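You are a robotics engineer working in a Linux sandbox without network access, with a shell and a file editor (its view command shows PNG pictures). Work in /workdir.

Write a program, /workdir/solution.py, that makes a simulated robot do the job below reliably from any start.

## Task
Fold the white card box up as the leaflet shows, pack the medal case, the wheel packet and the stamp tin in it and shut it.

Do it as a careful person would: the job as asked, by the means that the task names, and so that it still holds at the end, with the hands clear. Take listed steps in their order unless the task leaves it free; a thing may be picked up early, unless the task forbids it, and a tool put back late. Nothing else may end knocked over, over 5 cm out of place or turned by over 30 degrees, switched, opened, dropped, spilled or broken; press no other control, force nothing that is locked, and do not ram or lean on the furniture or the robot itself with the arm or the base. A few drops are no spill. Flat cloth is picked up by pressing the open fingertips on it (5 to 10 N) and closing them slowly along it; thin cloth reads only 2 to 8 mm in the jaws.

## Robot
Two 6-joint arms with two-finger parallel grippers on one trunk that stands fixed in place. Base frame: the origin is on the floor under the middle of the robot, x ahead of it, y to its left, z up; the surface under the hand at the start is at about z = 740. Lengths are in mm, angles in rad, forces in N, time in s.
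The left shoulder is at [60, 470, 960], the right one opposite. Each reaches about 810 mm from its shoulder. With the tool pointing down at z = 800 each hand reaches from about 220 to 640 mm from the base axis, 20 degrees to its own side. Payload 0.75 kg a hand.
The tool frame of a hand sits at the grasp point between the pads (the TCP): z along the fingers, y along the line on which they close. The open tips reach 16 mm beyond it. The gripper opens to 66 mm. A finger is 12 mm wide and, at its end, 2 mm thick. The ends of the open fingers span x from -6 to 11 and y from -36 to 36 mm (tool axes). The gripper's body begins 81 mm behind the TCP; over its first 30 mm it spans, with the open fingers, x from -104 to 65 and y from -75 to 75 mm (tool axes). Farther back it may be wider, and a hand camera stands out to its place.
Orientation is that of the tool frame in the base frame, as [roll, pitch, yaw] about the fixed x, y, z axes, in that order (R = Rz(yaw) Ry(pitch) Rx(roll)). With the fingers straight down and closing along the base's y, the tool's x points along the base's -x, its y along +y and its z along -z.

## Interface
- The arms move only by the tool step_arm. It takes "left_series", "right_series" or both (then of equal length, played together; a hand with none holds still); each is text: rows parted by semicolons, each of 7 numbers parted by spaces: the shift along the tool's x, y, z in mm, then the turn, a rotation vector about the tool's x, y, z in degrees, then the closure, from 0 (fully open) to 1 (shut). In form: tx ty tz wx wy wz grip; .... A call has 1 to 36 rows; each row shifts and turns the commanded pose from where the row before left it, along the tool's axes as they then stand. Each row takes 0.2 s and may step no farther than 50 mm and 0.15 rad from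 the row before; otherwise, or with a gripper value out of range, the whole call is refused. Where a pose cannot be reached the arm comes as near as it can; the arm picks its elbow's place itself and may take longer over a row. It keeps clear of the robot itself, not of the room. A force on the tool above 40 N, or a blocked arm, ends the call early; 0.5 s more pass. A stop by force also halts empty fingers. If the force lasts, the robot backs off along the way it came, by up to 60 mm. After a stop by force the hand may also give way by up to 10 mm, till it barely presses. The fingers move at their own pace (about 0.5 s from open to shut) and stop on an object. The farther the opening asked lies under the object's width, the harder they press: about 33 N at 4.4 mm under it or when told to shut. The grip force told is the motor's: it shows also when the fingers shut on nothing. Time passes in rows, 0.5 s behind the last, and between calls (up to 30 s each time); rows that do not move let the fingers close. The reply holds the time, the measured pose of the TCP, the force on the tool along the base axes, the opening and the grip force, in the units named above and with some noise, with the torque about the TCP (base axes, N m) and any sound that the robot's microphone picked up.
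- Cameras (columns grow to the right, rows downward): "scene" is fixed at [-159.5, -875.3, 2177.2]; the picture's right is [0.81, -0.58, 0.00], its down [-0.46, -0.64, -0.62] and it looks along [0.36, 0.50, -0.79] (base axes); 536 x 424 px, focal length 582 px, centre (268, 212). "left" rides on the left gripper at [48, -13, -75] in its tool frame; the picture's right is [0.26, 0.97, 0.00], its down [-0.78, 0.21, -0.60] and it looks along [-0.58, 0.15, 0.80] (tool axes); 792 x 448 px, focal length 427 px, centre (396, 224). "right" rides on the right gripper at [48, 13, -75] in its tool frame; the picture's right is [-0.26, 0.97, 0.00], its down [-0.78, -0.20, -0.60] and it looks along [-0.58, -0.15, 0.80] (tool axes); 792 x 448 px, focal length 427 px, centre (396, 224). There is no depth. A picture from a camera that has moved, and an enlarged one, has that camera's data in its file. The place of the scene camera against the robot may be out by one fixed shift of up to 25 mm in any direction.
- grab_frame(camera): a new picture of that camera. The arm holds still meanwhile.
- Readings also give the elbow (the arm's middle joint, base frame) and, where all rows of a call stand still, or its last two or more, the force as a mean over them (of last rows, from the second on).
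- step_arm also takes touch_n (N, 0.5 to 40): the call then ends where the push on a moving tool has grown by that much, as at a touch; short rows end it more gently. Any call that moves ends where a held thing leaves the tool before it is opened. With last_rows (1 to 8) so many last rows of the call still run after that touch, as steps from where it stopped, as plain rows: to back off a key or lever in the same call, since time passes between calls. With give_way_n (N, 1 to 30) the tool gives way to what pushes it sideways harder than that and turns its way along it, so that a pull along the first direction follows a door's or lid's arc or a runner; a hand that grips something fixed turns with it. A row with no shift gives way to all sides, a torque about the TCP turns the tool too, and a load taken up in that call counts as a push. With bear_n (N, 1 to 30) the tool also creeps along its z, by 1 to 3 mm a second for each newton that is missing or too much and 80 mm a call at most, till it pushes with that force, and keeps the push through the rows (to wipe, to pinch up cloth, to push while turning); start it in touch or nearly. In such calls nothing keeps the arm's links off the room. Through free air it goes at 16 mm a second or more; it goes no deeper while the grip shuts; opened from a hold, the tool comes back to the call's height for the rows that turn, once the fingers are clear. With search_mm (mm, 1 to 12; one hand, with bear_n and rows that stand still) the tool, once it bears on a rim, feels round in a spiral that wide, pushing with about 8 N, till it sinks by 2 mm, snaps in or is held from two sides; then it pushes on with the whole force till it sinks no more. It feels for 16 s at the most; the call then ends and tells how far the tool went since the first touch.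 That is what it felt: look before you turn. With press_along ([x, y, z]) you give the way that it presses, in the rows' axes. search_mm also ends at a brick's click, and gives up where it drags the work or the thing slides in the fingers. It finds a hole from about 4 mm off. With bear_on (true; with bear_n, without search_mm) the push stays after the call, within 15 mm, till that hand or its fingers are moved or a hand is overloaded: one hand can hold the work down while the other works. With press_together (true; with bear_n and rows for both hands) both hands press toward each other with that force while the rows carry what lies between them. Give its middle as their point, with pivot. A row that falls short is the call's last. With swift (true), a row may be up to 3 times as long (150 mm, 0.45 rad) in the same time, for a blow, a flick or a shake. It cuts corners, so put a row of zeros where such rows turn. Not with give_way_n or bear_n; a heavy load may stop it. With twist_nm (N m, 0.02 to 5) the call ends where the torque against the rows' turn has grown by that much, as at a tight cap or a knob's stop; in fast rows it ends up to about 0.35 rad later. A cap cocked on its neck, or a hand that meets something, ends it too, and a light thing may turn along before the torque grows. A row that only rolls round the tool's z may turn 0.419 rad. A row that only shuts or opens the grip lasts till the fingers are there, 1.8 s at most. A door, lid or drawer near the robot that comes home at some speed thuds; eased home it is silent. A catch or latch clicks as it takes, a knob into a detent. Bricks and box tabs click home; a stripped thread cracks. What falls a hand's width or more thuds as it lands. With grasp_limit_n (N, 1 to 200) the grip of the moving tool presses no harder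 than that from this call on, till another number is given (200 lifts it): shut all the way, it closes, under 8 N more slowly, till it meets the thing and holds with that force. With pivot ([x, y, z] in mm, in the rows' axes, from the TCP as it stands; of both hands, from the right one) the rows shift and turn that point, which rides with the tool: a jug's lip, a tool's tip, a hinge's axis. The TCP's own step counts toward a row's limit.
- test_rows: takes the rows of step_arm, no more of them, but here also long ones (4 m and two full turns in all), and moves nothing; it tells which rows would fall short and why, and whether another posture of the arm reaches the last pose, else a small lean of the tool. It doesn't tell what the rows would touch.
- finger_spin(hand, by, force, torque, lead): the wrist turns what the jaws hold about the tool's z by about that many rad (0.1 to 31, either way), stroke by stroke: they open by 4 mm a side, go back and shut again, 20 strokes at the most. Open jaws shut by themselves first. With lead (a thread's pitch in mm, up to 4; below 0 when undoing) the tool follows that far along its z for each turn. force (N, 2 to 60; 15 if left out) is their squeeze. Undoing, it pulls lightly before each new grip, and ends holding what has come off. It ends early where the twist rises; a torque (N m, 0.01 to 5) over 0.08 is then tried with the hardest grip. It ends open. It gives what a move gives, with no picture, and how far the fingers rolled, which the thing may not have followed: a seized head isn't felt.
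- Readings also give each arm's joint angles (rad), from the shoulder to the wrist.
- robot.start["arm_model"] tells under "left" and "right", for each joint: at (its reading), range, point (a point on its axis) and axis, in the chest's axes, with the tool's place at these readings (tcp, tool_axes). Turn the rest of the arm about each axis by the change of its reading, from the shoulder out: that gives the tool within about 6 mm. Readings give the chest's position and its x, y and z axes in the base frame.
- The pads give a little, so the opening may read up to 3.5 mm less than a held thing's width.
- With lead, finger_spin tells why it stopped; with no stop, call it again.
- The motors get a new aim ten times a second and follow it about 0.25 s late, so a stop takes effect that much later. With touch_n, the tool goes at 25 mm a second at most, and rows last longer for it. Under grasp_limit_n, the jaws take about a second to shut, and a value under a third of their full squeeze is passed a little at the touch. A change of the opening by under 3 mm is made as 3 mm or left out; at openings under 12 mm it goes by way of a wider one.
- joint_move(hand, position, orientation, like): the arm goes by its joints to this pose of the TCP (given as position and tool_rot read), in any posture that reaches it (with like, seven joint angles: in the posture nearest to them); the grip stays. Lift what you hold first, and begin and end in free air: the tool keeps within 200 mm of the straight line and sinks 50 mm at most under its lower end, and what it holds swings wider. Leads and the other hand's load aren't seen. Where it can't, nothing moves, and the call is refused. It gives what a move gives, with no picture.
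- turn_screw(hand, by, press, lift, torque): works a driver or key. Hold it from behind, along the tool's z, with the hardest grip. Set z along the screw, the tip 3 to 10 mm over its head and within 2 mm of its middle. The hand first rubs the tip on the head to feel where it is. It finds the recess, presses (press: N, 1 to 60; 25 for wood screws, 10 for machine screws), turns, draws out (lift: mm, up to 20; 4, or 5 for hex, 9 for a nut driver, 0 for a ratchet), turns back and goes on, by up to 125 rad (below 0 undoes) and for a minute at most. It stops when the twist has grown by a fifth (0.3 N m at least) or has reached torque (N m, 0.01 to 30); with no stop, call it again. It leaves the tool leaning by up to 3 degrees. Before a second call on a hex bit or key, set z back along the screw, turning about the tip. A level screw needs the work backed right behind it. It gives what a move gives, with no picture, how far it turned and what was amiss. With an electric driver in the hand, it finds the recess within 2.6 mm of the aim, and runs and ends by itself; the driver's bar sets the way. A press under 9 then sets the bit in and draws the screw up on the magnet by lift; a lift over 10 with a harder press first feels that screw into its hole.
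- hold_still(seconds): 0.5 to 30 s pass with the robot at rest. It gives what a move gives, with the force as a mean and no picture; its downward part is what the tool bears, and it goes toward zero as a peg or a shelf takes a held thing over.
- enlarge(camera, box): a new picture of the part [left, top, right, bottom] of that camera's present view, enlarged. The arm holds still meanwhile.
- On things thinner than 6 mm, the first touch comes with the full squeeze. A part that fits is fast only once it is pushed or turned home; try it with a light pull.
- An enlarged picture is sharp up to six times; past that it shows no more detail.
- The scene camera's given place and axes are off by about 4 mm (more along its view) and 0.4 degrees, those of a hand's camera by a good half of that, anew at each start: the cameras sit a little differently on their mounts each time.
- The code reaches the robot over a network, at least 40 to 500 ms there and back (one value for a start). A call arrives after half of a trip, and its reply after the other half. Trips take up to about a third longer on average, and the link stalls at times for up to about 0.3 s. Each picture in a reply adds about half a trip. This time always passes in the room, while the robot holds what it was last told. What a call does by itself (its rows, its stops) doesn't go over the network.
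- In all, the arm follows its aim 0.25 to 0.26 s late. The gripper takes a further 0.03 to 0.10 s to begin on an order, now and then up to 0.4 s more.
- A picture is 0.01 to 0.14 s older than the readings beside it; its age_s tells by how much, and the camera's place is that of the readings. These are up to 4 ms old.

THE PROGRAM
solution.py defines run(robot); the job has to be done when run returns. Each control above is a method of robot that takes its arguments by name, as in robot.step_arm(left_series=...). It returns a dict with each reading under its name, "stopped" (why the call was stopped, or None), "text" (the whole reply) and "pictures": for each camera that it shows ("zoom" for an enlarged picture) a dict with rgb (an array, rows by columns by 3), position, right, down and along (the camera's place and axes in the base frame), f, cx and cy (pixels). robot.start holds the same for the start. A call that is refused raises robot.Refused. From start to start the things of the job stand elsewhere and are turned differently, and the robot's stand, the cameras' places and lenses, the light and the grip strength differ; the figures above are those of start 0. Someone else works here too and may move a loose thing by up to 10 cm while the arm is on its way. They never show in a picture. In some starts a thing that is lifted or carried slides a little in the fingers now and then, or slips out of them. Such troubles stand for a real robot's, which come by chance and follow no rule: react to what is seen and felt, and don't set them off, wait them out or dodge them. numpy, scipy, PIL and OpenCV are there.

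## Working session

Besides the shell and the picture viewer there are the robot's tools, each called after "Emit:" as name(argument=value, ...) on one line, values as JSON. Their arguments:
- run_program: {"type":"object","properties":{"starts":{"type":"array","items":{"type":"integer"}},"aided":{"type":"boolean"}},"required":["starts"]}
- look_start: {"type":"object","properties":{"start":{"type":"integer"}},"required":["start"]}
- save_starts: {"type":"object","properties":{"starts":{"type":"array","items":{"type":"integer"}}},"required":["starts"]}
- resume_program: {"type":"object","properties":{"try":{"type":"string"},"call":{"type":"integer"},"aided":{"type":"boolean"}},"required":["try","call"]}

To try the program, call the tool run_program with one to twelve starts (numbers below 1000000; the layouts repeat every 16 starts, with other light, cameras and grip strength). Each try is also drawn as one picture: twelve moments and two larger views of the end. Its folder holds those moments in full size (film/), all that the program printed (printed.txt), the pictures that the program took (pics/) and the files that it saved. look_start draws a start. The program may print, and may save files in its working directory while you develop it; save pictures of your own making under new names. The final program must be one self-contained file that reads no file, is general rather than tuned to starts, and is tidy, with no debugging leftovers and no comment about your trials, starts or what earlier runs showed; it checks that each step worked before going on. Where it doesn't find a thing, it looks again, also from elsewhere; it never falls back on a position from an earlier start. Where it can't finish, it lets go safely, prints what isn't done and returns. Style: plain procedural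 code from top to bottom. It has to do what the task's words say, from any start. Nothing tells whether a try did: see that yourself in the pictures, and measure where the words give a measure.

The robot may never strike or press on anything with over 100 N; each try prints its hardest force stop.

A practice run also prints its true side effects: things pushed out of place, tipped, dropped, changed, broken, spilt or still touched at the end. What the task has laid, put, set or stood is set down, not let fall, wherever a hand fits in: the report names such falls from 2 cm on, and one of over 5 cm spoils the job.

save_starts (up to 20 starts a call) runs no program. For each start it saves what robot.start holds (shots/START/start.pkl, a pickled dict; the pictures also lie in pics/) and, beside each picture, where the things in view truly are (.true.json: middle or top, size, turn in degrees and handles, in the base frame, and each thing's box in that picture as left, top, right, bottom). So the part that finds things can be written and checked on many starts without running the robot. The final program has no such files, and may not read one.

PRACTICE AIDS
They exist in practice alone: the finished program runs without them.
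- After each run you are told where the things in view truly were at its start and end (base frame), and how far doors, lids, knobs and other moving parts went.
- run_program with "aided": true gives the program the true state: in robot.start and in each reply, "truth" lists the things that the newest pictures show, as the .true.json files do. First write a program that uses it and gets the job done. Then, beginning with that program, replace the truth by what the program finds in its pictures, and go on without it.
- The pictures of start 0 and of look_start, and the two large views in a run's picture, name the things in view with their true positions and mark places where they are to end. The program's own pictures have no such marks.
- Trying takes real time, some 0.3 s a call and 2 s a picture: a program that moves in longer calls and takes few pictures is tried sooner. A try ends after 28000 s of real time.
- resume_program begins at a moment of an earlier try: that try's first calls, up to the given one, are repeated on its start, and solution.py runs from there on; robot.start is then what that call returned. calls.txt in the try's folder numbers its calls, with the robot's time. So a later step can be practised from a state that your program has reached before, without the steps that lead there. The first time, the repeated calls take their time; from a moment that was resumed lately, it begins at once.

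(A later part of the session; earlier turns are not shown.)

```bash
cd /workdir; cat src/e_plan.py; grep -l " 42.0 |\| 41.9 |\| 42.1 |" runs/0[89]*/log.txt | head
```

```text
# ---------------------------------------------------------------- choosing postures that reach and keep clear
# A pose is (TCP, tool axes, opening, push): the push is the force that the finger tips are to exert there.

NO_PUSH = np.zeros(3)
# The hand as balls (x, y, z, radius) in the tool frame; a finger's y counts from its pad.
PALM = np.array([[x, y, -83, 21] for x in (-21, 21) for y in (-59, -20, 20, 59)]
                + [[46, 0, -80, 24], [-62, 0, -113, 27], [-88, 0, -113, 27],
                   [0, 0, -125, 44], [0, 0, -165, 38], [0, 0, -200, 42]], float)
FINGER = np.array([[x, y, z, y] for xs, y, z in (((0, 7), 3, 11), ((-3, 7), 6, -2), ((-7, 8), 8.5, -14),
                                                   ((-9, 9), 11, -28), ((-8, 8), 14, -46)) for x in xs], float)
PLATFORM = (np.eye(3), np.zeros(3), vec(-400, -600, 783), vec(175, 600, 833))
SHOULDERS = (np.eye(3), np.zeros(3), vec(-400, -560, 833), vec(140, 560, 1030))
PANEL_LOW = np.array([[*np.min(panel[3], 0), -CARD / 2] for panel in PANELS.values()])
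PANEL_HIGH = np.array([[*np.max(panel[3], 0), CARD / 2] for panel in PANELS.values()])
EASY, HARD = 12.0, 40.0                     # costs up to which a plan is good, and is still tried


def lean(degrees, heading):
    """The way the fingers point when they lean from straight down toward the level direction heading."""
    a = np.radians(degrees)
    return np.sin(a) * heading - np.cos(a) * UP


def level(degrees):
    return vec(np.cos(np.radians(degrees)), np.sin(np.radians(degrees)), 0)


def at(tip, T, opening=0.0, push=NO_PUSH):
    """Pose with the middle between the finger tips at tip and tool axes T, all in the box frame."""
    R, origin = box_frame(state['box'])
    return origin + R @ (tip - TIP * T[:, 2]), R @ T, opening, R @ push


def lowest_corner(T):
    """From the middle of a finger's end to its lowest corner."""
    return (3.5 - 5.5 * np.clip(T[2, 0] / 0.05, -1, 1)) * T[:, 0]


def pad_at(point, T, facing, opening, push=NO_PUSH):
    """Pose with the lowest corner of the pad that looks along facing at point."""
    return at(point + np.sign(facing @ T[:, 1]) * opening / 2 * T[:, 1] - lowest_corner(T), T, opening, push)


def backed(pose, distance, opening=None):
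    """The pose drawn back along the fingers, pushing on nothing."""
    return pose[0] - distance * pose[1][:, 2], pose[1], pose[2] if opening is None else opening, NO_PUSH


def raised(pose, height):
    return pose[0] + height * UP, pose[1], pose[2], NO_PUSH


def balls(hand, q, opening):
    """The arm from the elbow on as balls (x, y, z, radius) in the base frame; the fingers come last."""
    p, R = forward(hand, q)
    finger = FINGER + [0, opening / 2, 0, 0]
    local = np.vstack([PALM, finger, finger * [1, -1, 1, 1]])
    elbow = shoulder(hand) + rot_z(-SIDE[hand] * q[0]) @ rot_y(q[1]) @ vec(60, 0, 300)
    arm = elbow + np.outer([0, 0.2, 0.4, 0.6, 0.8], p - WRIST * R[:, 2] - elbow)
    return np.column_stack([np.vstack([arm, p + local[:, :3] @ R.T]), np.append(np.full(5, 42.0), local[:, 3])])


def standing(Q, t):
    return (Q[:, 2, 2] < 0.99) | (t[:, 2] > 12 + CARD)


def card_shape(folds, touched=(), berth=-2.0):
    """The panels' axes and origins in the box frame, and how far the fingers are to keep off each."""
    Q, t = (np.array(each) for each in zip(*panel_frames({**state['folds'], **folds}).values()))
    return Q, t, np.where(standing(Q, t) & ~np.isin(NAMES, touched), berth, -99.0)


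def room_blocks():
    """The robot's trunk, the leaflet and the goods: axes, origins, and two opposite corners of each."""
    goods = [(rot_z(place[3]), place[:3], -GOODS[name] * [0.5, 0.5, 0], GOODS[name] * [0.5, 0.5, 1])
             for name, place in state['goods'].items()]
    return [np.array(each) for each in zip(PLATFORM, SHOULDERS, *state['leaflet'], *goods)]


def gaps(points, Q, t, low, high):
    """Distance of each point from each block."""
    local = ((points[None] - t[:, None]) @ Q).swapaxes(0, 1)
    return np.sqrt((np.maximum(np.maximum(low - local, local - high), 0) ** 2).sum(-1))


def tightness(body, shapes, other=None, berth=-2.0):
    """How many mm are lacking for the balls of an arm to be clear of everything; the fingers need only berth."""
    points, radii, solid = body[:, :3], body[:, 3:], len(body) - 2 * len(FINGER)
    room, height = room_blocks(), points[:, 2:] - radii - TABLE
    margins = np.where(room[3][:, 2] > 50, 14, 4)
    margins[0] = 24
    lack = [np.max(margins + radii - gaps(points, *room)), 12 - height[:solid].min(), berth - height.min()]
    R, origin = box_frame(state['box'])
    for Q, t, berths in shapes:
        gap = gaps((points - origin) @ R, Q, t, PANEL_LOW, PANEL_HIGH) - radii
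        lack += [max(8, berth) - gap[:solid].min(), np.max(berths - gap[solid:])]
    if other is not None:
        lack.append(22 - np.min(cdist(points, other[:, :3]) - radii - other[:, 3]))
    return max(0.0, *lack)


def strain(q):
    """A cost for joints near their ends, an arm at full stretch and a wrist that is nearly straight."""
    margin = np.minimum(q - LIMITS[:, 0], LIMITS[:, 1] - q).min()
    return 60 * max(0, 0.25 - margin) + 30 * max(0, 0.85 - q[2]) + 60 * max(0, 0.4 - q[4]) \
        + 4 * max(0, abs(q[3]) - 1.3) + 0.3 * abs(q[5])


def judge(hand, steps, other=None, bound=np.inf):
    """Cost of a series of (pose, shapes of the card), and the balls that it sweeps; other counts for the first."""
    joints = [None]
    if not steps:
        return np.inf, None
    for pose, _ in steps:
        q = inverse(hand, *pose[:2], like=joints[-1])
        if q is None or strain(q) >= bound or (len(joints) > 1 and np.abs(q - joints[-1]).max() > 2.0):
            return np.inf, None
        joints.append(q)
    cost, swept = 0.0, []
    for q, (pose, shapes) in zip(joints[1:], steps):
        swept.append(balls(hand, q, pose[2]))
        cost, other = max(cost, strain(q) + 2 * tightness(swept[-1], shapes, other)), None
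        if cost >= bound:
            return np.inf, None
    return cost, np.vstack(swept)


def choose(hand, options, steps_of, other=None):
    """The best of the options (price, option): its cost, the option and the balls that it sweeps."""
    best, bound = (np.inf, None, None), HARD
    for price, option in sorted(options, key=lambda each: each[0]):
        if price >= bound:
            break
        cost, swept = judge(hand, steps_of(option), other, bound - price)
        if cost < np.inf:
            best, bound = (price + cost, option, swept), price + cost
    return best


def cheapest(plans):
    return min(plans, key=lambda plan: plan[0])


def other_hand(hand):
    return HANDS[1 - HANDS.index(hand)]
runs/088_start61/log.txt
```

```bash
cd /workdir; cat src/d_room.py; ls tool
```

```text
# ---------------------------------------------------------------- seeing the goods, the leaflet and the bare table

COLOURS = {'wheel packet': (0, 14, 0.55), 'stamp tin': (118, 50, 0.28), 'medal case': (232, 36, 0.22)}
WOOD = (36, 17, 0.3)


def coloured(view, hue, tolerance, saturation):
    """Pixels within tolerance (degrees) of a hue that have at least this saturation."""
    h, s, v = cv2.split(cv2.cvtColor(view['rgb'] / 255, cv2.COLOR_RGB2HSV))
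    return ((np.abs((h - hue + 180) % 360 - 180) < tolerance) & (s > saturation) & (s * v > 0.03)).astype('u1')


def symmetry(name):
    """How often a good looks the same in one full turn."""
    return 4 if GOODS[name][0] == GOODS[name][1] else 2


def block_corners(name, Q, middle):
    return middle + np.array(list(product((-0.5, 0.5), repeat=3))) * GOODS[name] @ Q.T


def good_frame(name, place):
    """The axes and the middle of a good that lies flat; its place is the middle of its underside and its yaw."""
    return rot_z(place[3]), place[:3] + GOODS[name][2] / 2 * UP


def good_corners(name, place):
    return block_corners(name, *good_frame(name, place))


def fill(mask, uv):
    cv2.fillPoly(mask, [np.round(np.clip(uv, -9e3, 9e3) * 16).astype('i4')], 1, shift=4)
    return mask


def climb(score, x, ways, sizes):
    """Step from x along the ways, by ever smaller steps, for as long as the score grows."""
    best = score(x)
    for size in sizes:
        before = -np.inf
        while best > before:
            before = best
            for step in np.vstack([ways, -ways]) * size:
                value = score(x + step)
                if value > best:
                    best, x = value, x + step
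    return x


def silhouette(view, camera, corners):
    return fill(np.zeros(view['clear'].shape, 'u1'), cv2.convexHull(project(camera, corners).astype('f4'))[:, 0]).view(bool)


def dark_parts(view):
    bright = view['rgb'].max(2)
    return bright < 0.3 * np.percentile(bright, 85)


def spot_good(view, name, floor=TABLE):
    """About where a good is if it lies at the height floor, and what each pixel says for it (1) or against it (-1)."""
    camera, size, grid = view_camera(view), GOODS[name], table_grid(4.0)
    grid[..., 2] = floor + size[2] / 2
    found = cv2.morphologyEx(coloured(view, *COLOURS[name]), cv2.MORPH_OPEN, np.ones((2, 2)))
    found &= state['sight'].get(view['name'], 1) > 0
    plan = cv2.morphologyEx(sample(found, project(camera, grid)), cv2.MORPH_CLOSE, np.ones((5, 5)))
    count, labels, stats, _ = cv2.connectedComponentsWithStats(plan)
    misfit = np.abs(np.log(stats[1:, 4] * 16 / (1.4 * size[0] * size[1])))
    if count < 2 or misfit.min() > 1.5:
        return None, None
    middle = grid[labels == 1 + misfit.argmin()].mean(0)
    around = project(camera, middle + (size[0] / 2 + 25) * np.array([level(a) for a in range(0, 360, 30)]))
    pixels = cv2.findNonZero(found * fill(np.zeros_like(found), around))
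    blob = fill(np.zeros_like(found), cv2.convexHull(pixels)[:, 0])
    return middle, np.where(blob, 1, -view['clear'] * ~dark_parts(view)).astype('f4')


def find_good(view, name, floor=TABLE):
    """The place of a good that lies flat at the height floor, and how well (0 to 1) the picture bears that out."""
    camera, (middle, votes) = view_camera(view), spot_good(view, name, floor)
    if middle is None:
        return None, 0.0

    def score(place):
        return votes[silhouette(view, camera, good_corners(name, place))].sum()

    place = max((vec(*middle[:2], floor, yaw) for yaw in np.radians(np.arange(0, 180, 10))), key=score)
    for sizes in ((8, 4), (8, 4, 2), (4, 2, 1, 0.5)):
        along, across, _ = rot_z(place[3]).T
        ways = [[*along, 0], [*across, 0]] + [[*(0.01 * GOODS[name][0] * end * across), 0.02] for end in (-1, 0, 1)]
        place = climb(score, place, np.array(ways), sizes)
    outline, blob = silhouette(view, camera, good_corners(name, place)), votes > 0
    shaded = dark_parts(view) & (state['sight'].get(view['name'], view['clear']) > 0)
    return place, (outline & (blob | shaded)).sum() / (outline | blob).sum()


def behind_card(view, point):
    """The pixels of the panels that could hide a thing at point."""
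    camera, (R, origin), mask = view_camera(view), box_frame(state['box']), np.zeros(view['clear'].shape, 'u1')
    for name, (Q, t) in panel_frames(state['folds']).items():
        if np.prod(((np.array([camera[0], point]) - origin) @ R - t) @ Q[:, 2]) < 0:
            fill(mask, project(camera, (PANELS[name][3] @ Q[:, :2].T + t) @ R.T + origin))
    return mask > 0


def find_fallen(views, name):
    """The axes and the middle of a good that may lie in any way; None unless two of the views show it."""
    spotted = [(view, view_camera(view), *spot_good(view, name)) for view in views]
    spotted = [each for each in spotted if each[2] is not None]
    if len(spotted) < 2:
        return None
    middle = least_squares(lambda p: np.ravel([np.cross(p - spot, unit(camera[0] - spot)) for _, camera, spot, _ in spotted]),
                           spotted[0][2], loss='soft_l1', f_scale=5).x
    clues = [(view, camera, np.maximum(votes, behind_card(view, middle) - 1.0)) for view, camera, _, votes in spotted]

    def frame(x):
        return rot_z(x[3]) @ rot_y(x[4]) @ rot_x(x[5]), x[:3]

    def score(x):
        corners = block_corners(name, *frame(x))
        return sum(votes[silhouette(view, camera, corners)].sum() for view, camera, votes in clues) \
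            - 100 * max(0, TABLE - corners[:, 2].min())

    guesses = [vec(*middle, *np.radians(turns)) for turns in product(range(0, 180, 20), *[range(-60, 91, 30)] * 2)]
    ways = np.diag([1, 1, 1, 0.03, 0.03, 0.03])
    return frame(max((climb(score, x, ways, (6, 3, 1.5, 0.7)) for x in sorted(guesses, key=score)[-12:]), key=score))


def table_map(views, images):
    """The mean of images, one for each view, over the table; 0 where no view shows it."""
    grid, total, weight = table_grid(4.0), 0.0, 1e-6
    for view, image in zip(views, images):
        uv = project(view_camera(view), grid)
        total, weight = total + sample(image * view['clear'], uv), weight + sample(view['clear'], uv)
    return total / weight


def card_gaps(points, box):
    """How far points lie from the card, seen from above, were it at the place box with its lid laid flat."""
    R, origin = box_frame(box)
    Q, t, _ = card_shape({'tilt': 0, 'back': 0, 'lid': 0})
    return gaps((points - origin) @ R * [1, 1, 0], Q, t, PANEL_LOW, PANEL_HIGH).min(1)


def find_leaflet(views):
    """The leaflet as a block that leans back from its foot, the line where the table turns white behind the blank."""
    grid = table_grid(4.0)
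    white = table_map(views, [whiteness(view) for view in views])
    white[(card_gaps(grid.reshape(-1, 3), state['box']).reshape(white.shape) < 6) | (grid[..., 0] < 380)] = 0
    offsets = np.stack(np.meshgrid(*[np.arange(-60, 61) * 4.0] * 2, [0], indexing='ij'), -1)[:, :, 0]
    best = (0.25, [])
    for yaw in np.radians(np.arange(-44, 45, 2)):
        depth, side, _ = np.moveaxis(offsets @ rot_z(yaw), -1, 0)
        template = 2.0 * ((depth > 0) & (depth < 24) & (abs(side) < 200)) - ((abs(depth) < 24) & (abs(side) < 225))
        score = cv2.filter2D(white, -1, template / np.abs(template).sum(), borderType=cv2.BORDER_CONSTANT)
        if score.max() > best[0]:
            foot = grid[np.unravel_index(score.argmax(), score.shape)]
            best = score.max(), [(rot_z(yaw) @ rot_y(0.5), foot, vec(0, -208, 0), vec(160, 208, 340))]
    return best[1]


def yellow_wood(view):
    """The pixels that surely show the table's wood, which is yellower than that of the floor."""
    red, green, blue = cv2.split(view['rgb'])
    yellow, wooden = (green - blue) / (red + 5), coloured(view, *WOOD) * view['clear'] > 0
    return wooden & (yellow > 0.8 * np.percentile(np.append(yellow[wooden], 0.3), 60))


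def find_table(views):
    """Points on the table that are well away from its edges and from strange things."""
    grid = table_grid(4.0)
    points = grid.reshape(-1, 3)
    covered = card_gaps(points, state['box']) < 10
    for place in state['goods'].values():
        covered |= np.linalg.norm(points - place[:3], axis=1) < 75
    votes = table_map(views, [yellow_wood(view) for view in views]).ravel() - 0.4
    votes *= ~covered & (np.abs(points[:, 1]) < 560)
    behind_edge = max((depth > edge for depth in (points @ level(angle) for angle in range(-30, 31, 2))
                       for edge in range(120, 400, 5)), key=lambda behind: votes[behind].sum())
    table = behind_edge & (covered | (table_map(views, [coloured(view, *WOOD) for view in views]).ravel() > 0.6))
    table = cv2.morphologyEx(table.reshape(grid.shape[:2]).astype('u1'), cv2.MORPH_CLOSE, np.ones((5, 5)))
    inside = cv2.distanceTransform(table, cv2.DIST_L2, 3) * 4 > 80
    return grid[::5, ::5][inside[::5, ::5]] - CARD * UP
br.sh
dbg.py
diag.py
dr.sh
dry.py
ds.sh
ed.py
ev.py
fm.sh
gen.py
lib.py
mk.py
ov.py
pl.py
pry.py
py
t.py
t1.py
t2.py
t3.py
t_fit.py
t_lay.py
t_s.py
t_sc.py
t_tab.py
t_tab2.py
t_tab3.py
vis.py
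x_99.py
x_draw.py
x_drop.py
x_pry.py
x_pry2.py
```

```bash
cd /workdir; grep -n " 4[12]\.[0-9] |\| 47\.[0-9] |\| 55\.[0-9] |\| 46\.[89] |" runs/0[89]*/log.txt runs/10*/log.txt | grep -v "55\.[6-9] \|55.5" | awk -F: '{print $1}' | sort | uniq -c | sort -rn | head; sed -n '/pack the wheel/,/pack the stamp/p' runs/088_start61/log.txt | head -30
```

```text
     24 runs/088_start59/log.txt
      8 runs/081_start22/log.txt
      7 runs/088_start61/log.txt
      5 runs/090_start99/log.txt
      5 runs/090_start115/log.txt
      3 runs/090_start110/log.txt
      3 runs/082_start17/log.txt
      3 runs/081_start27/log.txt
      3 runs/081_start18/log.txt
      3 runs/081_start14/log.txt
#22 pack the wheel packet t=1866 
    1875 r[68 -504 254] e[0 0 -1] 66.0 | dy=-0
    1880 l[-145 286 105] e[3 1 0] 66.0 |
    1882 l[-145 286 41] e[3 1 0] 66.0 |
  (wheel packet off [-3. 3. -0.])
    1883 r[68 -504 254] e[0 0 -1] 66.0 |
    1886 l[-85 260 109] e[0 0 0] 66.0 |
    1888 l[-85 260 45] e[0 0 1] 66.0 |
  (wheel packet off [3. 0. -0.])
    1892 l[-66 254 9] e[1 0 1] 66.0 |
    1894 l[-66 254 9] e[2 0 -1] 41.9 |
    1900 l[-66 254 135] e[0 1 -2] 41.9 |
    1908 l[-19 33 68] e[0 3 -4] 41.9 |
    1909 l[-15 33 68] e[1 0 -1] 41.9 |
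    1911 l[-15 33 22] e[0 0 -1] 41.9 |
    1913 l[-15 33 12] e[1 -1 1] 41.9 |
    1914 l[-15 33 12] e[3 -2 1] 45.9 |
    1916 l[-15 33 87] e[1 0 2] 45.9 |
#23 pack the stamp tin t=1916 
```

```bash
cd /workdir; python3 - <<'E'
import re
def sub(f,a,b,n=1):
    s=open(f).read(); assert s.count(a)==n,(f,a,s.count(a)); open(f,'w').write(s.replace(a,b))
f='src/h_skills.py'
sub(f,'''def plan_good(name, goal):
''','''def card_in_jaws(pose):
    """Whether the fingers would shut on standing card at this pose."""
    (R, origin), (Q, t, _) = box_frame(state['box']), card_shape({})
    line = tips(pose) + 3.5 * pose[1][:, 0] + np.outer(np.linspace(-0.5, 0.5, 15), pose[2] * pose[1][:, 1])
    return np.any((gaps((line - origin) @ R, Q, t, PANEL_LOW - [9, 9, 0], PANEL_HIGH + [9, 9, 0]) < 1)
                  & (np.abs(Q[:, :, 2] @ R.T @ pose[1][:, 1]) > 0.4))


def plan_good(name, goal):
''')
sub(f,'''    def steps(option):
        return [(grasp_pose(where, option[0], opening, height), shapes) for where, opening, height in
''','''    def steps(option):
        if card_in_jaws(grasp_pose(place, option[0], 66)):
            return []
        return [(grasp_pose(where, option[0], opening, height), shapes) for where, opening, height in
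''')
sub(f,'''def grasp(hand, name, width):
    move(hand, backed(pose_aimed(hand), 0, 0.0), grasp_limit_n=12)
    wait(1)
    if abs(jaws(hand) + 1 - width) > 4:
''','''def grasp(hand, name, width, slack):
    move(hand, backed(pose_aimed(hand), 0, 0.0), grasp_limit_n=12)
    wait(1)
    if not -5 < jaws(hand) - width < slack:
''')
sub(f,"grasp(hand, name, GOODS[name][1])","grasp(hand, name, GOODS[name][1], 3)")
sub(f,"grasp(hand, name, width)\n","grasp(hand, name, width, 1.5)\n")
sub(f,'''    for k, roll, tilt in product(np.flatnonzero(size < 60), (1, -1), range(-45, 46, 15)):
        if abs(Q[2, k]) > 0.8:
            continue
        T = axes(Q[2, k] * Q[:, k] - UP, roll * Q[:, k]) @ rot_y(np.radians(tilt))
        reach = (11 - 0.35 / np.max(np.abs(T[:, 2] @ Q) / size) - TIP) * T[:, 2] - 3 * T[:, 0]
''','''    for k, roll, tilt, aside in product(np.flatnonzero((size < 60) & (np.abs(Q[2]) < 0.8)), (1, -1), range(-45, 46, 15),
                                        (0, 0.28, -0.28)):
        T = axes(Q[2, k] * Q[:, k] - UP, roll * Q[:, k]) @ rot_y(np.radians(tilt))
        reach = (11 - (0.35 - abs(aside)) / np.max(np.abs(T[:, 2] @ Q) / size) - TIP) * T[:, 2] - 3 * T[:, 0]
''')
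E
grep -n "def plan_righting" -A18 src/h_skills.py; cat tool/ev.py | head -40; cat tool/t_sc.py; cat tool/py
```

```text
331:def plan_righting(hand, name, Q, middle, spots):
332-    """Plan to grasp a good across any two faces and to put it at one of the spots, flat or so that it tips over flat."""
333-    size, normal, shapes, options = GOODS[name], Q[:, 2] * np.copysign(1, Q[2, 2]), [card_shape({})], []
334-    for k, roll, tilt, aside in product(np.flatnonzero((size < 60) & (np.abs(Q[2]) < 0.8)), (1, -1), range(-45, 46, 15),
335-                                        (0, 0.28, -0.28)):
336-        T = axes(Q[2, k] * Q[:, k] - UP, roll * Q[:, k]) @ rot_y(np.radians(tilt))
337-        reach = (11 - (0.35 - abs(aside)) / np.max(np.abs(T[:, 2] @ Q) / size) - TIP) * T[:, 2] - 3 * T[:, 0]
338-        righted = rot((np.arccos(min(1, normal[2])) - 0.85 * (k == 2)) * unit(np.cross(normal + 1e-6 * X, UP)))
339-        for turn, spot in product(range(0, 360, 45), spots[spots[:, 1] * SIDE[hand] > 0][:40:8]):
340-            E = rot_z(np.radians(turn)) @ righted
341-            end = spot + (np.abs(E @ Q)[2] @ size / 2 + 1) * UP + E @ reach
342-            options.append((8 * abs(Q[2, k]) + 0.05 * abs(tilt) + 2 * (k == 2),
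343-                            (size[k], (middle + reach, T, min(66, size[k] + 14), NO_PUSH), (end, E @ T, size[k] + 6, NO_PUSH))))
344-    return plan_pair(hand, options, lambda each: [(raised(each[k], height), shapes)
345-                                                  for k, height in ((1, 0), (1, 70), (2, 70), (2, 0))], ())
346-
347-
348-def recover_good(name):
349-    """Look for a good that has left the fingers, and lay it on the table if it lies askew or on top of something."""
"""ev.py STRIDE [glob]: fit_box on saved looks -> /tmp/ev.pkl, prints failures"""
import os; os.environ['OMP_NUM_THREADS']=os.environ['OPENBLAS_NUM_THREADS']='1'
from vis import *
import glob,sys,time,lib,functools
cv2.setNumThreads(1)
AB={n:''.join(w[0] for w in n.rstrip('+-').split())+n[len(n.rstrip('+-')):] for n in NAMES+['tilt']}; AB.update(flap='fl',tilt='T')
@functools.cache
def sight(d):
    f=d+'/survey.pkl'
    if not os.path.exists(f): f=sorted(glob.glob('/workdir/runs/*_'+d.split('_')[-1]+'/survey.pkl'))[-1]
    vs=[unslim(v) for v in pickle.load(open(f,'rb'))['views']]
    return {h:past_fingers([v for v in vs if v['name']==h]) for h in HANDS}
def load(f):
    d=pickle.load(open(f,'rb')); state.update({k:d[k] for k in('errors','goods','leaflet','holder','aim','opening','way')},box=d['prior'][0],folds=dict(d['prior'][1]),sight=sight(os.path.dirname(f)),locked=d.get('locked',d['folds'].get('front',0)>85 or d['folds'].get('inner',0)>80))
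    return d,[unslim(v) for v in d['views']]
def summed(f): return {**{k:v for k,v in f.items() if k not in('top','inner')},**({'top':f['top']+f['inner']} if 'top' in f and 'inner' in f else {})}
def one(f):
    d,vs=load(f); t=time.time(); fit_box(vs); return f,d['box'],summed(d['folds']),state['box'],summed(state['folds']),summed(d['prior'][1]),time.time()-t
def line(r,tol=5):
    f,b,T,B,F,P,t=r; s=['%s %.0f>%.0f(%.0f)'%(AB[n],P[n],F[n],T[n]) for n in T if abs(T[n]-F[n])>tol]
    if b is not None:
        e=B-b; e[2]=57*wrap(e[2])
        if np.abs(e[:2]).max()>3.5 or abs(e[2])>1.3: s.append('box%s'%np.round(e).astype(int))
    return ' '.join(s)
if __name__=='__main__':
    import multiprocessing as mp
    fs=sorted(f for g in (sys.argv[2:] or ['08*/look_*']) for f in glob.glob('/workdir/runs/'+g)); fs=[f for f in fs if '/075' not in f][::int(sys.argv[1])]
    R=mp.Pool(2).map(one,fs,4); pickle.dump(R,open('/tmp/ev.pkl','wb'))
    bad=[(r[0][14:-4].replace('start','').replace('look_',''),line(r)) for r in R if line(r)]
    for b in bad[:int(os.environ.get('N',30))]: print(*b)
    print(len(bad),'of',len(R),'time %.1f'%np.mean([r[-1] for r in R]))
    print(*['%s %.1f±%.1f'%(AB[n],np.median(e),np.percentile(np.abs(e-np.median(e)),90)) for n in FOLDS for e in [np.array([r[4][n]-r[2][n] for r in R if n in r[2] and (r[2][n]>5 or n=='back')] or [0])]],sep='; ')
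from ev import *
import multiprocessing as mp
def sc(f):
    d,vs=load(f); fit_box(vs); clues=[read_clues(v) for v in vs]; fo=summed(state['folds']); b=state['box']
    s=vec(b[0],b[1],np.degrees(b[2]),*map(fo.get,FOLDS),0,0); E=[(c[0],c[1],[0*x for x in c[2]]) for c in clues]
    s=climb(lambda s:shape_match(s,clues),s,np.eye(19)[-2:],(1,.5))
    return f[14:-4].replace('start','').replace('look_',''),round(shape_match(s,clues)/len(vs)),round(shape_match(s,E)/len(vs))
if __name__=='__main__':
    P=mp.Pool(2); g=lambda p:sorted(glob.glob('/workdir/runs/'+p+'/look_*'))
    print(P.map(sc,g('104*')[-3:]+g('105*')[-4:]))
    R=P.map(sc,(g('088*')+g('090*'))[::6]); print(len(R),sorted(R,key=lambda r:r[1])[:4],sorted(R,key=lambda r:r[2])[:4],np.median([r[1:] for r in R],0))
#!/bin/bash
PYTHONPATH=/workdir/tool:$PYTHONPATH OMP_NUM_THREADS=1 exec python3 "$@"
```

```bash
cd /workdir; python3 - <<'E'
import re
f='src/h_skills.py'; s=open(f).read()
a=s.index('def plan_righting'); b=s.index('def recover_good')
s=s[:a]+'''def plan_righting(hand, name, Q, middle, spots):
    """Plan to grasp a good across any two faces and to put it at one of the spots, flat or so that it tips over flat."""
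    size, normal, shapes, options = GOODS[name], Q[:, 2] * np.copysign(1, Q[2, 2]), [card_shape({})], []
    for k, roll, tilt, aside in product(np.flatnonzero((size < 60) & (np.abs(Q[2]) < 0.8)), (1, -1), range(-45, 46, 15),
                                        (0, 0.3, -0.3)):
        T, length = axes(Q[2, k] * Q[:, k] - UP, roll * Q[:, k]) @ rot_y(np.radians(tilt)), Q[:, int(k == 0)]
        reach = (11 - 0.35 / np.max(np.abs(T[:, 2] @ Q) / size) - TIP) * T[:, 2] - 3 * T[:, 0] + aside * size[0] * length
        start = middle + reach, T, min(66, size[k] + 14), NO_PUSH
        if abs(aside * length[2]) > 0.15 or card_in_jaws(start):
            continue
        righted = rot((np.arccos(min(1, normal[2])) - 0.85 * (k == 2)) * unit(np.cross(normal + 1e-6 * X, UP)))
        for turn, spot in product(range(0, 360, 45), spots[spots[:, 1] * SIDE[hand] > 0][:40:8]):
            E = rot_z(np.radians(turn)) @ righted
            end = spot + (np.abs(E @ Q)[2] @ size / 2 + 1) * UP + E @ reach, E @ T, size[k] + 6, NO_PUSH
            options.append((8 * abs(Q[2, k]) + 0.05 * abs(tilt) + 2 * (k == 2) + 20 * abs(aside), (size[k], start, end)))
    return plan_pair(hand, options, lambda each: [(raised(each[k], height), shapes)
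                                                  for k, height in ((1, 0), (1, 70), (2, 70), (2, 0))], ())


'''+s[b:]
open(f,'w').write(s)
def sub(f,a,b,n=1):
    s=open(f).read(); assert s.count(a)==n,(f,a,s.count(a)); open(f,'w').write(s.replace(a,b))
f='src/d_shape.py'
sub(f,'''def shape_match(shape, clues):
''','''def shape_match(shape, clues, area_weight=0.15):
''')
sub(f,"total += 0.15 * (card","total += area_weight * (card")
sub(f,'''    """Set the box's place and folds to what these views show, staying with what was expected where they show nothing."""
''','''    """Set the box's place and folds to what these views show, staying with what was expected where they show nothing.

    Gives the length of the edges that a view bears out."""
''')
sub(f,'''    state['box'], state['folds'] = unfold(np.clip(climb(score, best, both, (1, 0.5)), low, high))
''','''    best = np.clip(climb(score, best, both, (1, 0.5)), low, high)
    state['box'], state['folds'] = unfold(best)
    return shape_match(best, clues, 0) / len(views)
''')
E
cd tool; ./mk.py lib; cat > t_sc.py <<'E'
from ev import *
import multiprocessing as mp
def sc(f):
    d,vs=load(f); s=fit_box(vs)
    return f[14:-4].replace('start','').replace('look_',''),round(s),len(vs),round(state['folds']['back']+state['folds']['lid'])
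if __name__=='__main__':
    P=mp.Pool(2); g=lambda p:sorted(glob.glob('/workdir/runs/'+p+'/look_*'))
    print(P.map(sc,g('104*')[-3:]+g('105*')[-4:]))
    fs=[g(os.path.basename(d))[-1] for d in sorted(glob.glob('/workdir/runs/088*')+glob.glob('/workdir/runs/090*'))]
    R=P.map(sc,fs); print(len(R),sorted(R,key=lambda r:r[1])[:6])
    R=P.map(sc,(g('088*')+g('090*'))[2::7]); print(len(R),sorted(R,key=lambda r:r[1])[:6])
E
time ./py t_sc.py; cat t1.py t2.py t3.py | head -60
```

```text
[('104_109/2169', -83, 2, 56), ('104_109/2194', -26, 2, 67), ('104_109/2213', -159, 2, 41), ('105_109/2294', -7, 2, 18), ('105_109/2320', 10, 2, 83), ('105_109/2351', 41, 2, 88), ('105_109/2446', 32, 2, 89)]
16 [('090_115/2292', 851, 2, 183), ('088_52/2151', 886, 2, 183), ('090_99/2068', 951, 2, 182), ('088_72/2178', 953, 2, 182), ('090_110/2186', 954, 2, 183), ('088_50/2181', 970, 2, 182)]
73 [('088_59/1803', 505, 2, 5), ('088_59/0520', 516, 1, 17), ('088_50/0397', 570, 1, 17), ('090_111/1633', 576, 2, 4), ('088_57/1757', 614, 2, 5), ('088_72/1453', 619, 2, 27)]
from vis import *
import glob
ims=[]
for s,k in (('40',-1),('26',-1),('28',-1),('28',-2)):
    d='/workdir/runs/082_start'+s
    state.update(pickle.load(open(d+'/state_25.pkl','rb')))
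    L=pickle.load(open(sorted(glob.glob(d+'/look_*'))[k],'rb')); vs=[unslim(v) for v in L['views']]
    (p,q),v=max(((find_good(v,'medal case'),v) for v in vs),key=lambda e:e[0][1])
    im=v['raw'].copy(); uv=project(view_camera(v),good_corners('medal case',p)); m=fill(np.zeros(im.shape[:2],'u1'),cv2.convexHull(uv.astype('f4'))[:,0])*coloured(v,*COLOURS['medal case'])
    hsv=cv2.cvtColor(v['rgb']/255,cv2.COLOR_RGB2HSV)[m>0]; print(s,q,np.percentile(hsv,[10,50,90],axis=0).T.round(2).tolist())
    cv2.polylines(im,[cv2.convexHull(uv.astype('i4'))],True,(255,0,0)); ims.append(cv2.resize(im,None,fx=.6,fy=.6))
out(np.vstack([np.hstack(ims[:2]),np.hstack(ims[2:])]))
from vis import *
import glob
ims=[]
for f,k in ((sorted(glob.glob('/workdir/runs/077_start10/look_*'))[17],(0,1)),(sorted(glob.glob('/workdir/runs/080_start4/look_*'))[-2],(0,1))):
    d=pickle.load(open(f,'rb')); print(f,{k:round(v) for k,v in d['folds'].items()}); ims.append(np.hstack([unslim(d['views'][i])['raw'][:,60:730] for i in k]))
out(np.vstack(ims))
from vis import *
ims=[]
for s in (1,3,4,5,7,8,9,10,12,15):
    d=pickle.load(open('/workdir/runs/076_start%d/survey.pkl'%s,'rb')); state.update(pickle.load(open('/workdir/runs/076_start%d/state_1.pkl'%s,'rb')))
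    V=[unslim(v) for v in d['views']]
    m=np.ascontiguousarray(np.stack([table_map(V,[v['rgb'][...,c] for v in V]) for c in range(3)],-1))
    px=lambda p:(int((p[1]+760)/4),int((p[0]-60)/4))
    for p in state['table']: m[px(p)[::-1]]=(0,0,0)
    for Q,t,lo,hi in state['leaflet']: cv2.line(m,px(t+Q@Y*208),px(t-Q@Y*208),(255,0,255),1)
    W=work_places(); r=rim(W[0]); cv2.polylines(m,[np.array([px(p) for p in np.vstack([r[:5],r[:4:-1]])])],True,(0,0,255))
    m=np.ascontiguousarray(m[::-1,::-1]); cv2.putText(m,'%d n=%d v=%d'%(s,len(W),len(V)),(5,195),0,.5,(0,255,0)); ims.append(m)
ims+=[ims[0]*0]*2
out(np.vstack([np.hstack(ims[k:k+3]) for k in range(0,12,3)]))
real	7m11.724s
user	13m7.420s
sys	0m0.830s
```

```bash
cd /workdir; python3 - <<'E'
f='src/g_look.py'; s=open(f).read()
a=s.index('def look(hands')
s=s[:a]+'''def views_of_box(hands):
    """Pictures of the box, each camera taking in as much as fits from its own end."""
    R, origin = box_frame(state['box'])
    corners = np.vstack([PANELS[name][3] @ Q[:, :2].T + t for name, (Q, t) in panel_frames(state['folds']).items()])
    for hand in hands:
        way, askew = (1, 0.35) if hand == state['front hand'] else (-1, 0.1)
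        near = corners[way * corners[:, 1] < np.min(way * corners[:, 1]) + 410]
        spread = near @ vec(0, 0.84 * way, 0.54)
        aim_camera(hand, origin + R @ ((near[spread.argmin()] + near[spread.argmax()]) * [0, 0.5, 0.5]),
                   max(380, 0.95 * np.ptp(spread) + 90), state['box'][2] + way * np.pi / 2 - askew * SIDE[hand])
    if state['adrift'] and not state['holder']:
        anchor()
    wait(0.5)
    return [take_view(hand) for hand in hands]


def look(hands=None, again=2):
    """Measure anew where the box is and how it is folded; if it is gone from its place, look for it to either side."""
    box, folds = state['box'], state['folds']
    for aside in [0] if hands else [0, 200, -200, 400, -400]:
        state['box'] = box + aside * Y
        state['views'] = views_of_box(hands or (state['lid hand'], state['front hand']))
        if fit_box(state['views']) > 200:
            break
        state['box'], state['folds'] = box, folds
    else:
        raise Trouble('the box is not to be seen')
    if again and np.linalg.norm((state['box'] - box)[:2]) > 35:
        look(hands, again - 1)
'''
open(f,'w').write(s)
E
cd tool; ./mk.py lib; cat > t4.py <<'E'
from vis import *
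import glob,time
for f in sorted(glob.glob('/workdir/runs/10[345]*/fallen_*.pkl')):
    state.update(pickle.load(open('/workdir/runs/090_start109/state_22.pkl','rb')))
    d=pickle.load(open(f,'rb')); state.update({k:d[k] for k in('errors','box','folds','sight','goods','table','leaflet','way')})
    name=d['name']; r=find_fallen([unslim(v) for v in d['views']],name)
    if not r: continue
    Q,m=r; spots=free_spots(name,state['box']); del state['goods'][name]; t=time.time()
    c,h,o,_=cheapest(plan_righting(each,name,Q,m,spots) for each in HANDS); R,og=box_frame(state['box'])
    print(f[14:],name,((m-og)@R).round(),round(c,1),h,o and (o[0],((tips(o[1])-og)@R).round(),o[1][1][:,2].round(2)),round(time.time()-t,1))
E
cat vis.py; ./py t4.py
```

```text
from lib import *
import pickle
np.set_printoptions(precision=2,suppress=True,linewidth=200)
def unslim(v):
    raw=cv2.imdecode(v['png'],1); rgb=cv2.GaussianBlur(raw.astype('f4'),(0,0),.8)
    bright=cv2.morphologyEx(rgb.max(2),cv2.MORPH_CLOSE,np.ones((9,9)))
    return {**v,'raw':raw,'rgb':rgb,'clear':cv2.erode((bright>0.42*np.percentile(bright,85)).astype('f4'),np.ones((3,3)))}
def out(im,name='s'): cv2.imwrite('/workdir/pics/%s.png'%name,np.clip(im,0,255).astype('u1')[...,::-1])
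105_start109/fallen_1852.pkl medal case [ 71. -48.  57.] 26.4 right (np.float64(54.0), array([ 54., -49.,  55.]), array([ 0.69, -0.18, -0.7 ])) 0.1
105_start109/fallen_2027.pkl wheel packet [-83.  94.  26.] 9.7 left (np.float64(20.0), array([-108.,   97.,   29.]), array([ 0.06,  0.17, -0.98])) 0.1
105_start109/fallen_2102.pkl wheel packet [-83.  92.  25.] 9.3 left (np.float64(20.0), array([-109.,   94.,   29.]), array([ 0.03,  0.11, -0.99])) 0.1
105_start109/fallen_2178.pkl wheel packet [-82.  92.  26.] 9.0 left (np.float64(20.0), array([-108.,   93.,   29.]), array([ 0.02,  0.07, -1.  ])) 0.1
105_start109/fallen_2392.pkl wheel packet [-335.  600.   24.] 2.6 left (np.float64(20.0), array([-332.,  600.,   27.]), array([ 0.  ,  0.04, -1.  ])) 0.1
```

```bash
cd /workdir/tool; ./mk.py from=90:109:22 x=x_drop.py "drops={'m':-12,'w':60,'s':-14}"
```

```text
resume 090_start109 ['489', '1750.7', 's', 'hold_still'] 1750.7
```

Emit:
resume_program(try="090_start109", call=489, aided=true)

```text
start 109: the program ran to its end; ended at 1817 s after 30 calls; force stops 0; side effects: none; picture: runs/106_start109/film.png
truly, at the start (base frame, mm): white card box middle [376.0, -172.0, 741.0], turned 5.0 degrees; medal case middle [518.0, -361.0, 750.0], turned 62.0 degrees; white card box inside top [376.0, -170.0, 743.0], turned 5.0 degrees; wheel packet middle [274.0, 363.0, 750.0], turned -178.0 degrees; stamp tin middle [433.0, -456.0, 749.0], turned 171.0 degrees; white card box left front ear middle [276.0, -288.0, 741.0], turned to -0.0 degrees (shut 90.0, open 0.0); white card box wall top middle [388.0, -304.0, 741.0], turned to -0.0 degrees (shut 90.0, open 0.0); white card box inner wall middle [390.0, -331.0, 741.0], turned to 0.0 degrees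 (shut 90.0, open 0.0); white card box front wall middle [385.0, -277.0, 741.0], turned to -0.0 degrees (shut 90.0, open 0.0); white card box left lid wing middle [257.0, 28.0, 741.0], turned to 0.0 degrees (shut 90.0, open 0.0); white card box lid middle [358.0, 34.0, 741.0], turned to 0.0 degrees (shut 90.0, open 0.0); white card box left side middle [266.0, -181.0, 741.0], turned to 0.0 degrees (shut 90.0, open 0.0); white card box left back ear middle [257.0, -77.0, 741.0], turned to 0.0 degrees (shut 90.0, open 0.0); white card box lid flap middle [349.0, 129.0, 741.0], turned to 0.0 degrees (shut 90.0, open 0.0); white card box back wall middle [367.0, -66.0, 741.0], turned to -0.0 degrees (shut 90.0, open 0.0); white card box right front ear middle [496.0, -269.0, 741.0], turned to -0.0 degrees (shut 90.0, open 0.0)
truly, at the end (base frame, mm): white card box middle [382.0, 21.0, 741.0], turned -12.0 degrees; medal case middle [444.0, -48.0, 801.0], turned 79.0 degrees; white card box inside top [382.0, 22.0, 743.0], turned -12.0 degrees; wheel packet middle [274.0, 363.0, 750.0], turned -178.0 degrees; stamp tin middle [433.0, -456.0, 749.0], turned 171.0 degrees; white card box lid flap middle [430.0, 239.0, 898.0], turned to 51.1 degrees (shut 90.0, open 0.0); white card box left lid wing middle [338.0, 197.0, 838.0], turned to 93.2 degrees (shut 90.0, open 0.0); white card box lid middle [420.0, 191.0, 823.0], turned to 14.7 degrees (shut 90.0, open 0.0); white card box right lid wing middle [498.0, 162.0, 838.0], turned to 88.8 degrees (shut 90.0, open 0.0); white card box wall top middle [365.0, -56.0, 790.0], turned to 80.4 degrees (shut 90.0, open 0.0); white card box front wall middle [365.0, -59.0, 766.0], turned to 89.5 degrees (shut 90.0, open 0.0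); white card box inner wall middle [366.0, -52.0, 767.0], turned to 98.6 degrees (shut 90.0, open 0.0); white card box left front ear middle [309.0, -44.0, 766.0], turned to 89.6 degrees (shut 90.0, open 0.0); white card box back wall middle [404.0, 120.0, 754.0], turned to 32.2 degrees (shut 90.0, open 0.0); white card box left back ear middle [340.0, 108.0, 766.0], turned to 95.0 degrees (shut 90.0, open 0.0); white card box right side middle [467.0, 2.0, 766.0], turned to 88.7 degrees (shut 90.0, open 0.0)
truly, parts that move: white card box left front ear turns from 90 (shut) to 0 (open) degrees: -0 at the start, -0 to 89.6 on the way, 89.6 at the end; white card box wall top turns from 90 (shut) to 0 (open) degrees: -0 at the start, -0 to 80.4 on the way, 80.4 at the end; white card box inner wall turns from 90 (shut) to 0 (open) degrees: 0 at the start, 0 to 98.6 on the way, 98.6 at the end; white card box front wall turns from 90 (shut) to 0 (open) degrees: -0 at the start, -0 to 89.5 on the way, 89.5 at the end; white card box left lid wing turns from 90 (shut) to 0 (open) degrees: 0 at the start, 0 to 93.2 on the way, 93.2 at the end; white card box lid turns from 90 (shut) to 0 (open) degrees: 0 at the start, 0 to 14.8 on the way, 14.7 at the end; white card box left side turns from 90 (shut) to 0 (open) degrees: 0 at the start, 0 to 88.7 on the way, 88.7 at the end; white card box left back ear turns from 90 (shut) to 0 (open) degrees: 0 at the start, 0 to 95 on the way, 95 at the end
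```

```bash
cd /workdir; cat runs/106_start109/brief.txt
```

```text
#22 pack the medal case t=1752   (medal case off [  1.  -1. -10.])Trying to pack the medal case: DROPPED.
  > x=382 y=24 yaw=-12
  File "solution.py", line 2487, in look
    _look2(*a,**k)
    ~~~~~~^^^^^^^^
  File "solution.py", line 1292, in look
    if fit_box(state['views']) > 200:
       ^^^^^^^^^^^^^^^^^^^^^^^^^^^^^
TypeError: '>' not supported between instances of 'NoneType' and 'int'

end t=1817 real 97
```

```bash
cd /workdir; python3 - <<'E'
def sub(f,a,b,n=1):
    s=open(f).read(); assert s.count(a)==n,(f,a,s.count(a)); open(f,'w').write(s.replace(a,b))
f='tool/dbg.py'
sub(f,"t=time.time(); _fit_box(views)","t=time.time(); sc=_fit_box(views)")
sub(f,"    s=''\n    if DBG['cheat']","    s=''; sc=999\n    if DBG['cheat']")
sub(f,"for kv in ch.items())+s)\n","for kv in ch.items())+s+(' SCORE %.0f'%sc if sc<450 else ''))\n    return sc\n")
E
grep -n "fit_box" tool/dry.py; grep -oh "(medal case off [^)]*)" runs/088*/brief.txt runs/090*/brief.txt runs/10[3-6]*/brief.txt; ls runs/106_start109/pics; diff <(sed -n '/^def find_good/,/^def table_map/p' src_101/d_room.py) <(sed -n '/^def spot_good/,/^def behind_card/p' src/d_room.py)
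```

```text
(medal case off [  0.   2. -11.])
(medal case off [-2.  1.  3.])
(medal case off [-1.  1.  6.])
(medal case off [-0.  2. -4.])
(medal case off [-4. -1. -1.])
(medal case off [ 1.  4. -1.])
(medal case off [ 0. 10. -1.])
(medal case off [-1.  1.  3.])
(medal case off [-3.  0.  3.])
(medal case off [-1. -0.  5.])
(medal case off [1. 2. 4.])
(medal case off [-4.  3. -1.])
(medal case off [-3.  1.  1.])
(medal case off [-4. -1.  3.])
(medal case off [1. 1. 4.])
(medal case off [ 1.  4. -1.])
(medal case off [-0. -2. -4.])
(medal case off [2. 0. 4.])
(medal case off [ 2. -0.  4.])
(medal case off [-3.  1. -2.])
(medal case off [-2. -1.  4.])
(medal case off [-4. -2. -1.])
(medal case off [11. -2. -0.])
(medal case off [-1.  0.  4.])
(medal case off [ 1. -1.  4.])
(medal case off [-1. -1. -3.])
(medal case off [-3.  0. -2.])
(medal case off [-4. -5. -2.])
(medal case off [-1. -0.  6.])
(medal case off [-3. -0. -0.])
(medal case off [-3.  3. -7.])
(medal case off [  0.  -2. -10.])
(medal case off [ 1. -0.  3.])
(medal case off [-2.  0. -4.])
(medal case off [-2.  1. 12.])
(medal case off [-3. -1. -1.])
(medal case off [-0. -1.  5.])
(medal case off [-3. -1. -1.])
(medal case off [ 1.  2. 10.])
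(medal case off [ 1. -2.  4.])
(medal case off [ 3. -1.  1.])
(medal case off [  2.   2. -11.])
(medal case off [-5.  1. -0.])
(medal case off [37. 23.  1.])
(medal case off [19. 11. 42.])
(medal case off [ 29. -34. -12.])
(medal case off [-13.   7.   8.])
(medal case off [ 26. -81. -30.])
(medal case off [ 14.  10. -36.])
(medal case off [ 37. -43.  13.])
(medal case off [ 12. -20.  39.])
(medal case off [ 17.  13. -31.])
(medal case off [ 14. -41. -30.])
(medal case off [ 53. -26.   5.])
(medal case off [ 19.  12. -37.])
(medal case off [ 17. -42. -42.])
(medal case off [ 47. -39.  35.])
(medal case off [ 18.  12. -39.])
(medal case off [ 18. -34.  14.])
(medal case off [ 14.  14. -17.])
(medal case off [ 13.  16. -18.])
(medal case off [-4.  1.  0.])
(medal case off [  2.   2. -12.])
(medal case off [  1.  -1. -10.])
555_right.json
555_right.png
559_right.json
559_right.png
563_right.json
563_right.png
578_left.json
578_left.png
579_right.json
579_right.png
1,2c1,2
< def find_good(view, name, floor=TABLE):
<     """The place of a good that lies at the height floor, and how well (0 to 1) the picture bears that out."""
---
> def spot_good(view, name, floor=TABLE):
>     """About where a good is if it lies at the height floor, and what each pixel says for it (1) or against it (-1)."""
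5,6d4
<     sight, bright = state['sight'].get(view['name'], view['clear']) > 0, view['rgb'].max(2)
<     dark = bright < 0.3 * np.percentile(bright, 85)
8c6
<     found &= sight | (view['name'] == 'scene')
---
>     found &= state['sight'].get(view['name'], 1) > 0
13c11
<         return None, 0.0
---
>         return None, None
18c16,17
<     votes = np.where(blob, 1, -view['clear'] * ~dark).astype('f4')
---
>     return middle, np.where(blob, 1, -view['clear'] * ~dark_parts(view)).astype('f4')
> 
20,22c19,23
<     def outline(place):
<         uv = project(camera, good_corners(name, place)).astype('f4')
<         return fill(np.zeros_like(found), cv2.convexHull(uv)[:, 0])
---
> def find_good(view, name, floor=TABLE):
>     """The place of a good that lies flat at the height floor, and how well (0 to 1) the picture bears that out."""
>     camera, (middle, votes) = view_camera(view), spot_good(view, name, floor)
>     if middle is None:
>         return None, 0.0
25c26
<         return votes[outline(place).view(bool)].sum()
---
>         return votes[silhouette(view, camera, good_corners(name, place))].sum()
30c31
<         ways = [[*along, 0], [*across, 0]] + [[*(0.01 * size[0] * end * across), 0.02] for end in (-1, 0, 1)]
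---
>         ways = [[*along, 0], [*across, 0]] + [[*(0.01 * GOODS[name][0] * end * across), 0.02] for end in (-1, 0, 1)]
32c33,35
<     return place, (outline(place) & (blob | (dark & sight))).sum() / (outline(place) | blob).sum()
---
>     outline, blob = silhouette(view, camera, good_corners(name, place)), votes > 0
>     shaded = dark_parts(view) & (state['sight'].get(view['name'], view['clear']) > 0)
>     return place, (outline & (blob | shaded)).sum() / (outline | blob).sum()
35c38
< def table_map(views, images):
---
> def behind_card(view, point):
```

```bash
cd /workdir/tool; ./mk.py lib; sed -n '/^def take_view/,/^def /p' lib.py; cat ../runs/106_start109/pics/563_right.json | head -c 600; grep -n "56[0-3] \|55[4-9] " ../runs/106_start109/calls.txt | cut -c1-100
```

```text
def take_view(name, window=None):
    """A new picture, with what is needed to work out where it was taken from."""
    robot = state['robot']
    if window is None:
        picture = robot.grab_frame(camera=name)['pictures'][name]
    else:
        picture = robot.enlarge(camera=name, box=window)['pictures']['zoom']
    rgb = cv2.GaussianBlur(picture['rgb'].astype('f4'), (0, 0), 0.8)
    R = Rotation.from_matrix(np.column_stack([picture['right'], picture['down'], picture['along']])).as_matrix()
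    view = {'name': name, 'rgb': rgb, 'lens': (picture['f'], picture['cx'], picture['cy']),
            'place': vec(*picture['position']), 'axes': R}
    if name in HANDS:
        p, T = read_pose(name)
        view.update(joints=read_joints(name), place=T.T @ (view['place'] - p), axes=T.T @ R)
    bright = cv2.morphologyEx(rgb.max(2), cv2.MORPH_CLOSE, np.ones((9, 9)))
    view['clear'] = cv2.erode((bright > 0.42 * np.percentile(bright, 85)).astype('f4'), np.ones((3, 3)))
    return view


def weight_loads(q):
{"position": [657.1, -357.3, 879.3], "right": [-0.4124, -0.9071, -0.0847], "down": [-0.868, 0.363, 0.3388], "along": [-0.2766, 0.2132, -0.937], "f": 427.4, "cx": 396.0, "cy": 224.0, "age_s": 0.073}
```

View /workdir/runs/106_start109/pics/555_right.png

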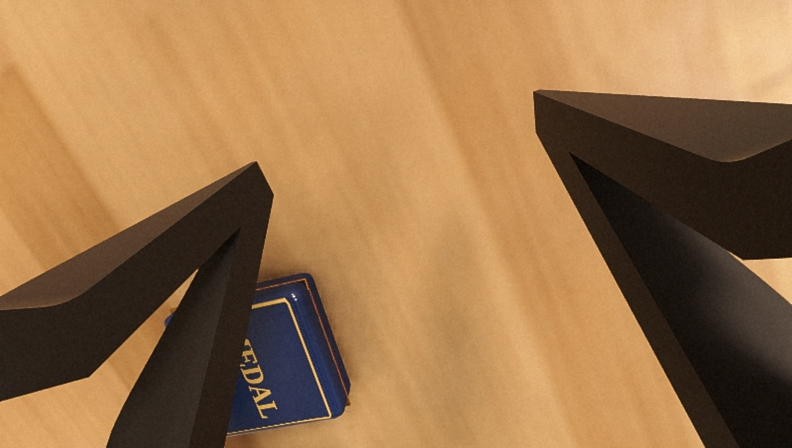

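```bash
cd /workdir/tool; ./mk.py from=90:109:22 x=x_drop.py "drops={'m':-12,'w':60,'s':-14}"
```

```text
resume 090_start109 ['489', '1750.7', 's', 'hold_still'] 1750.7
```

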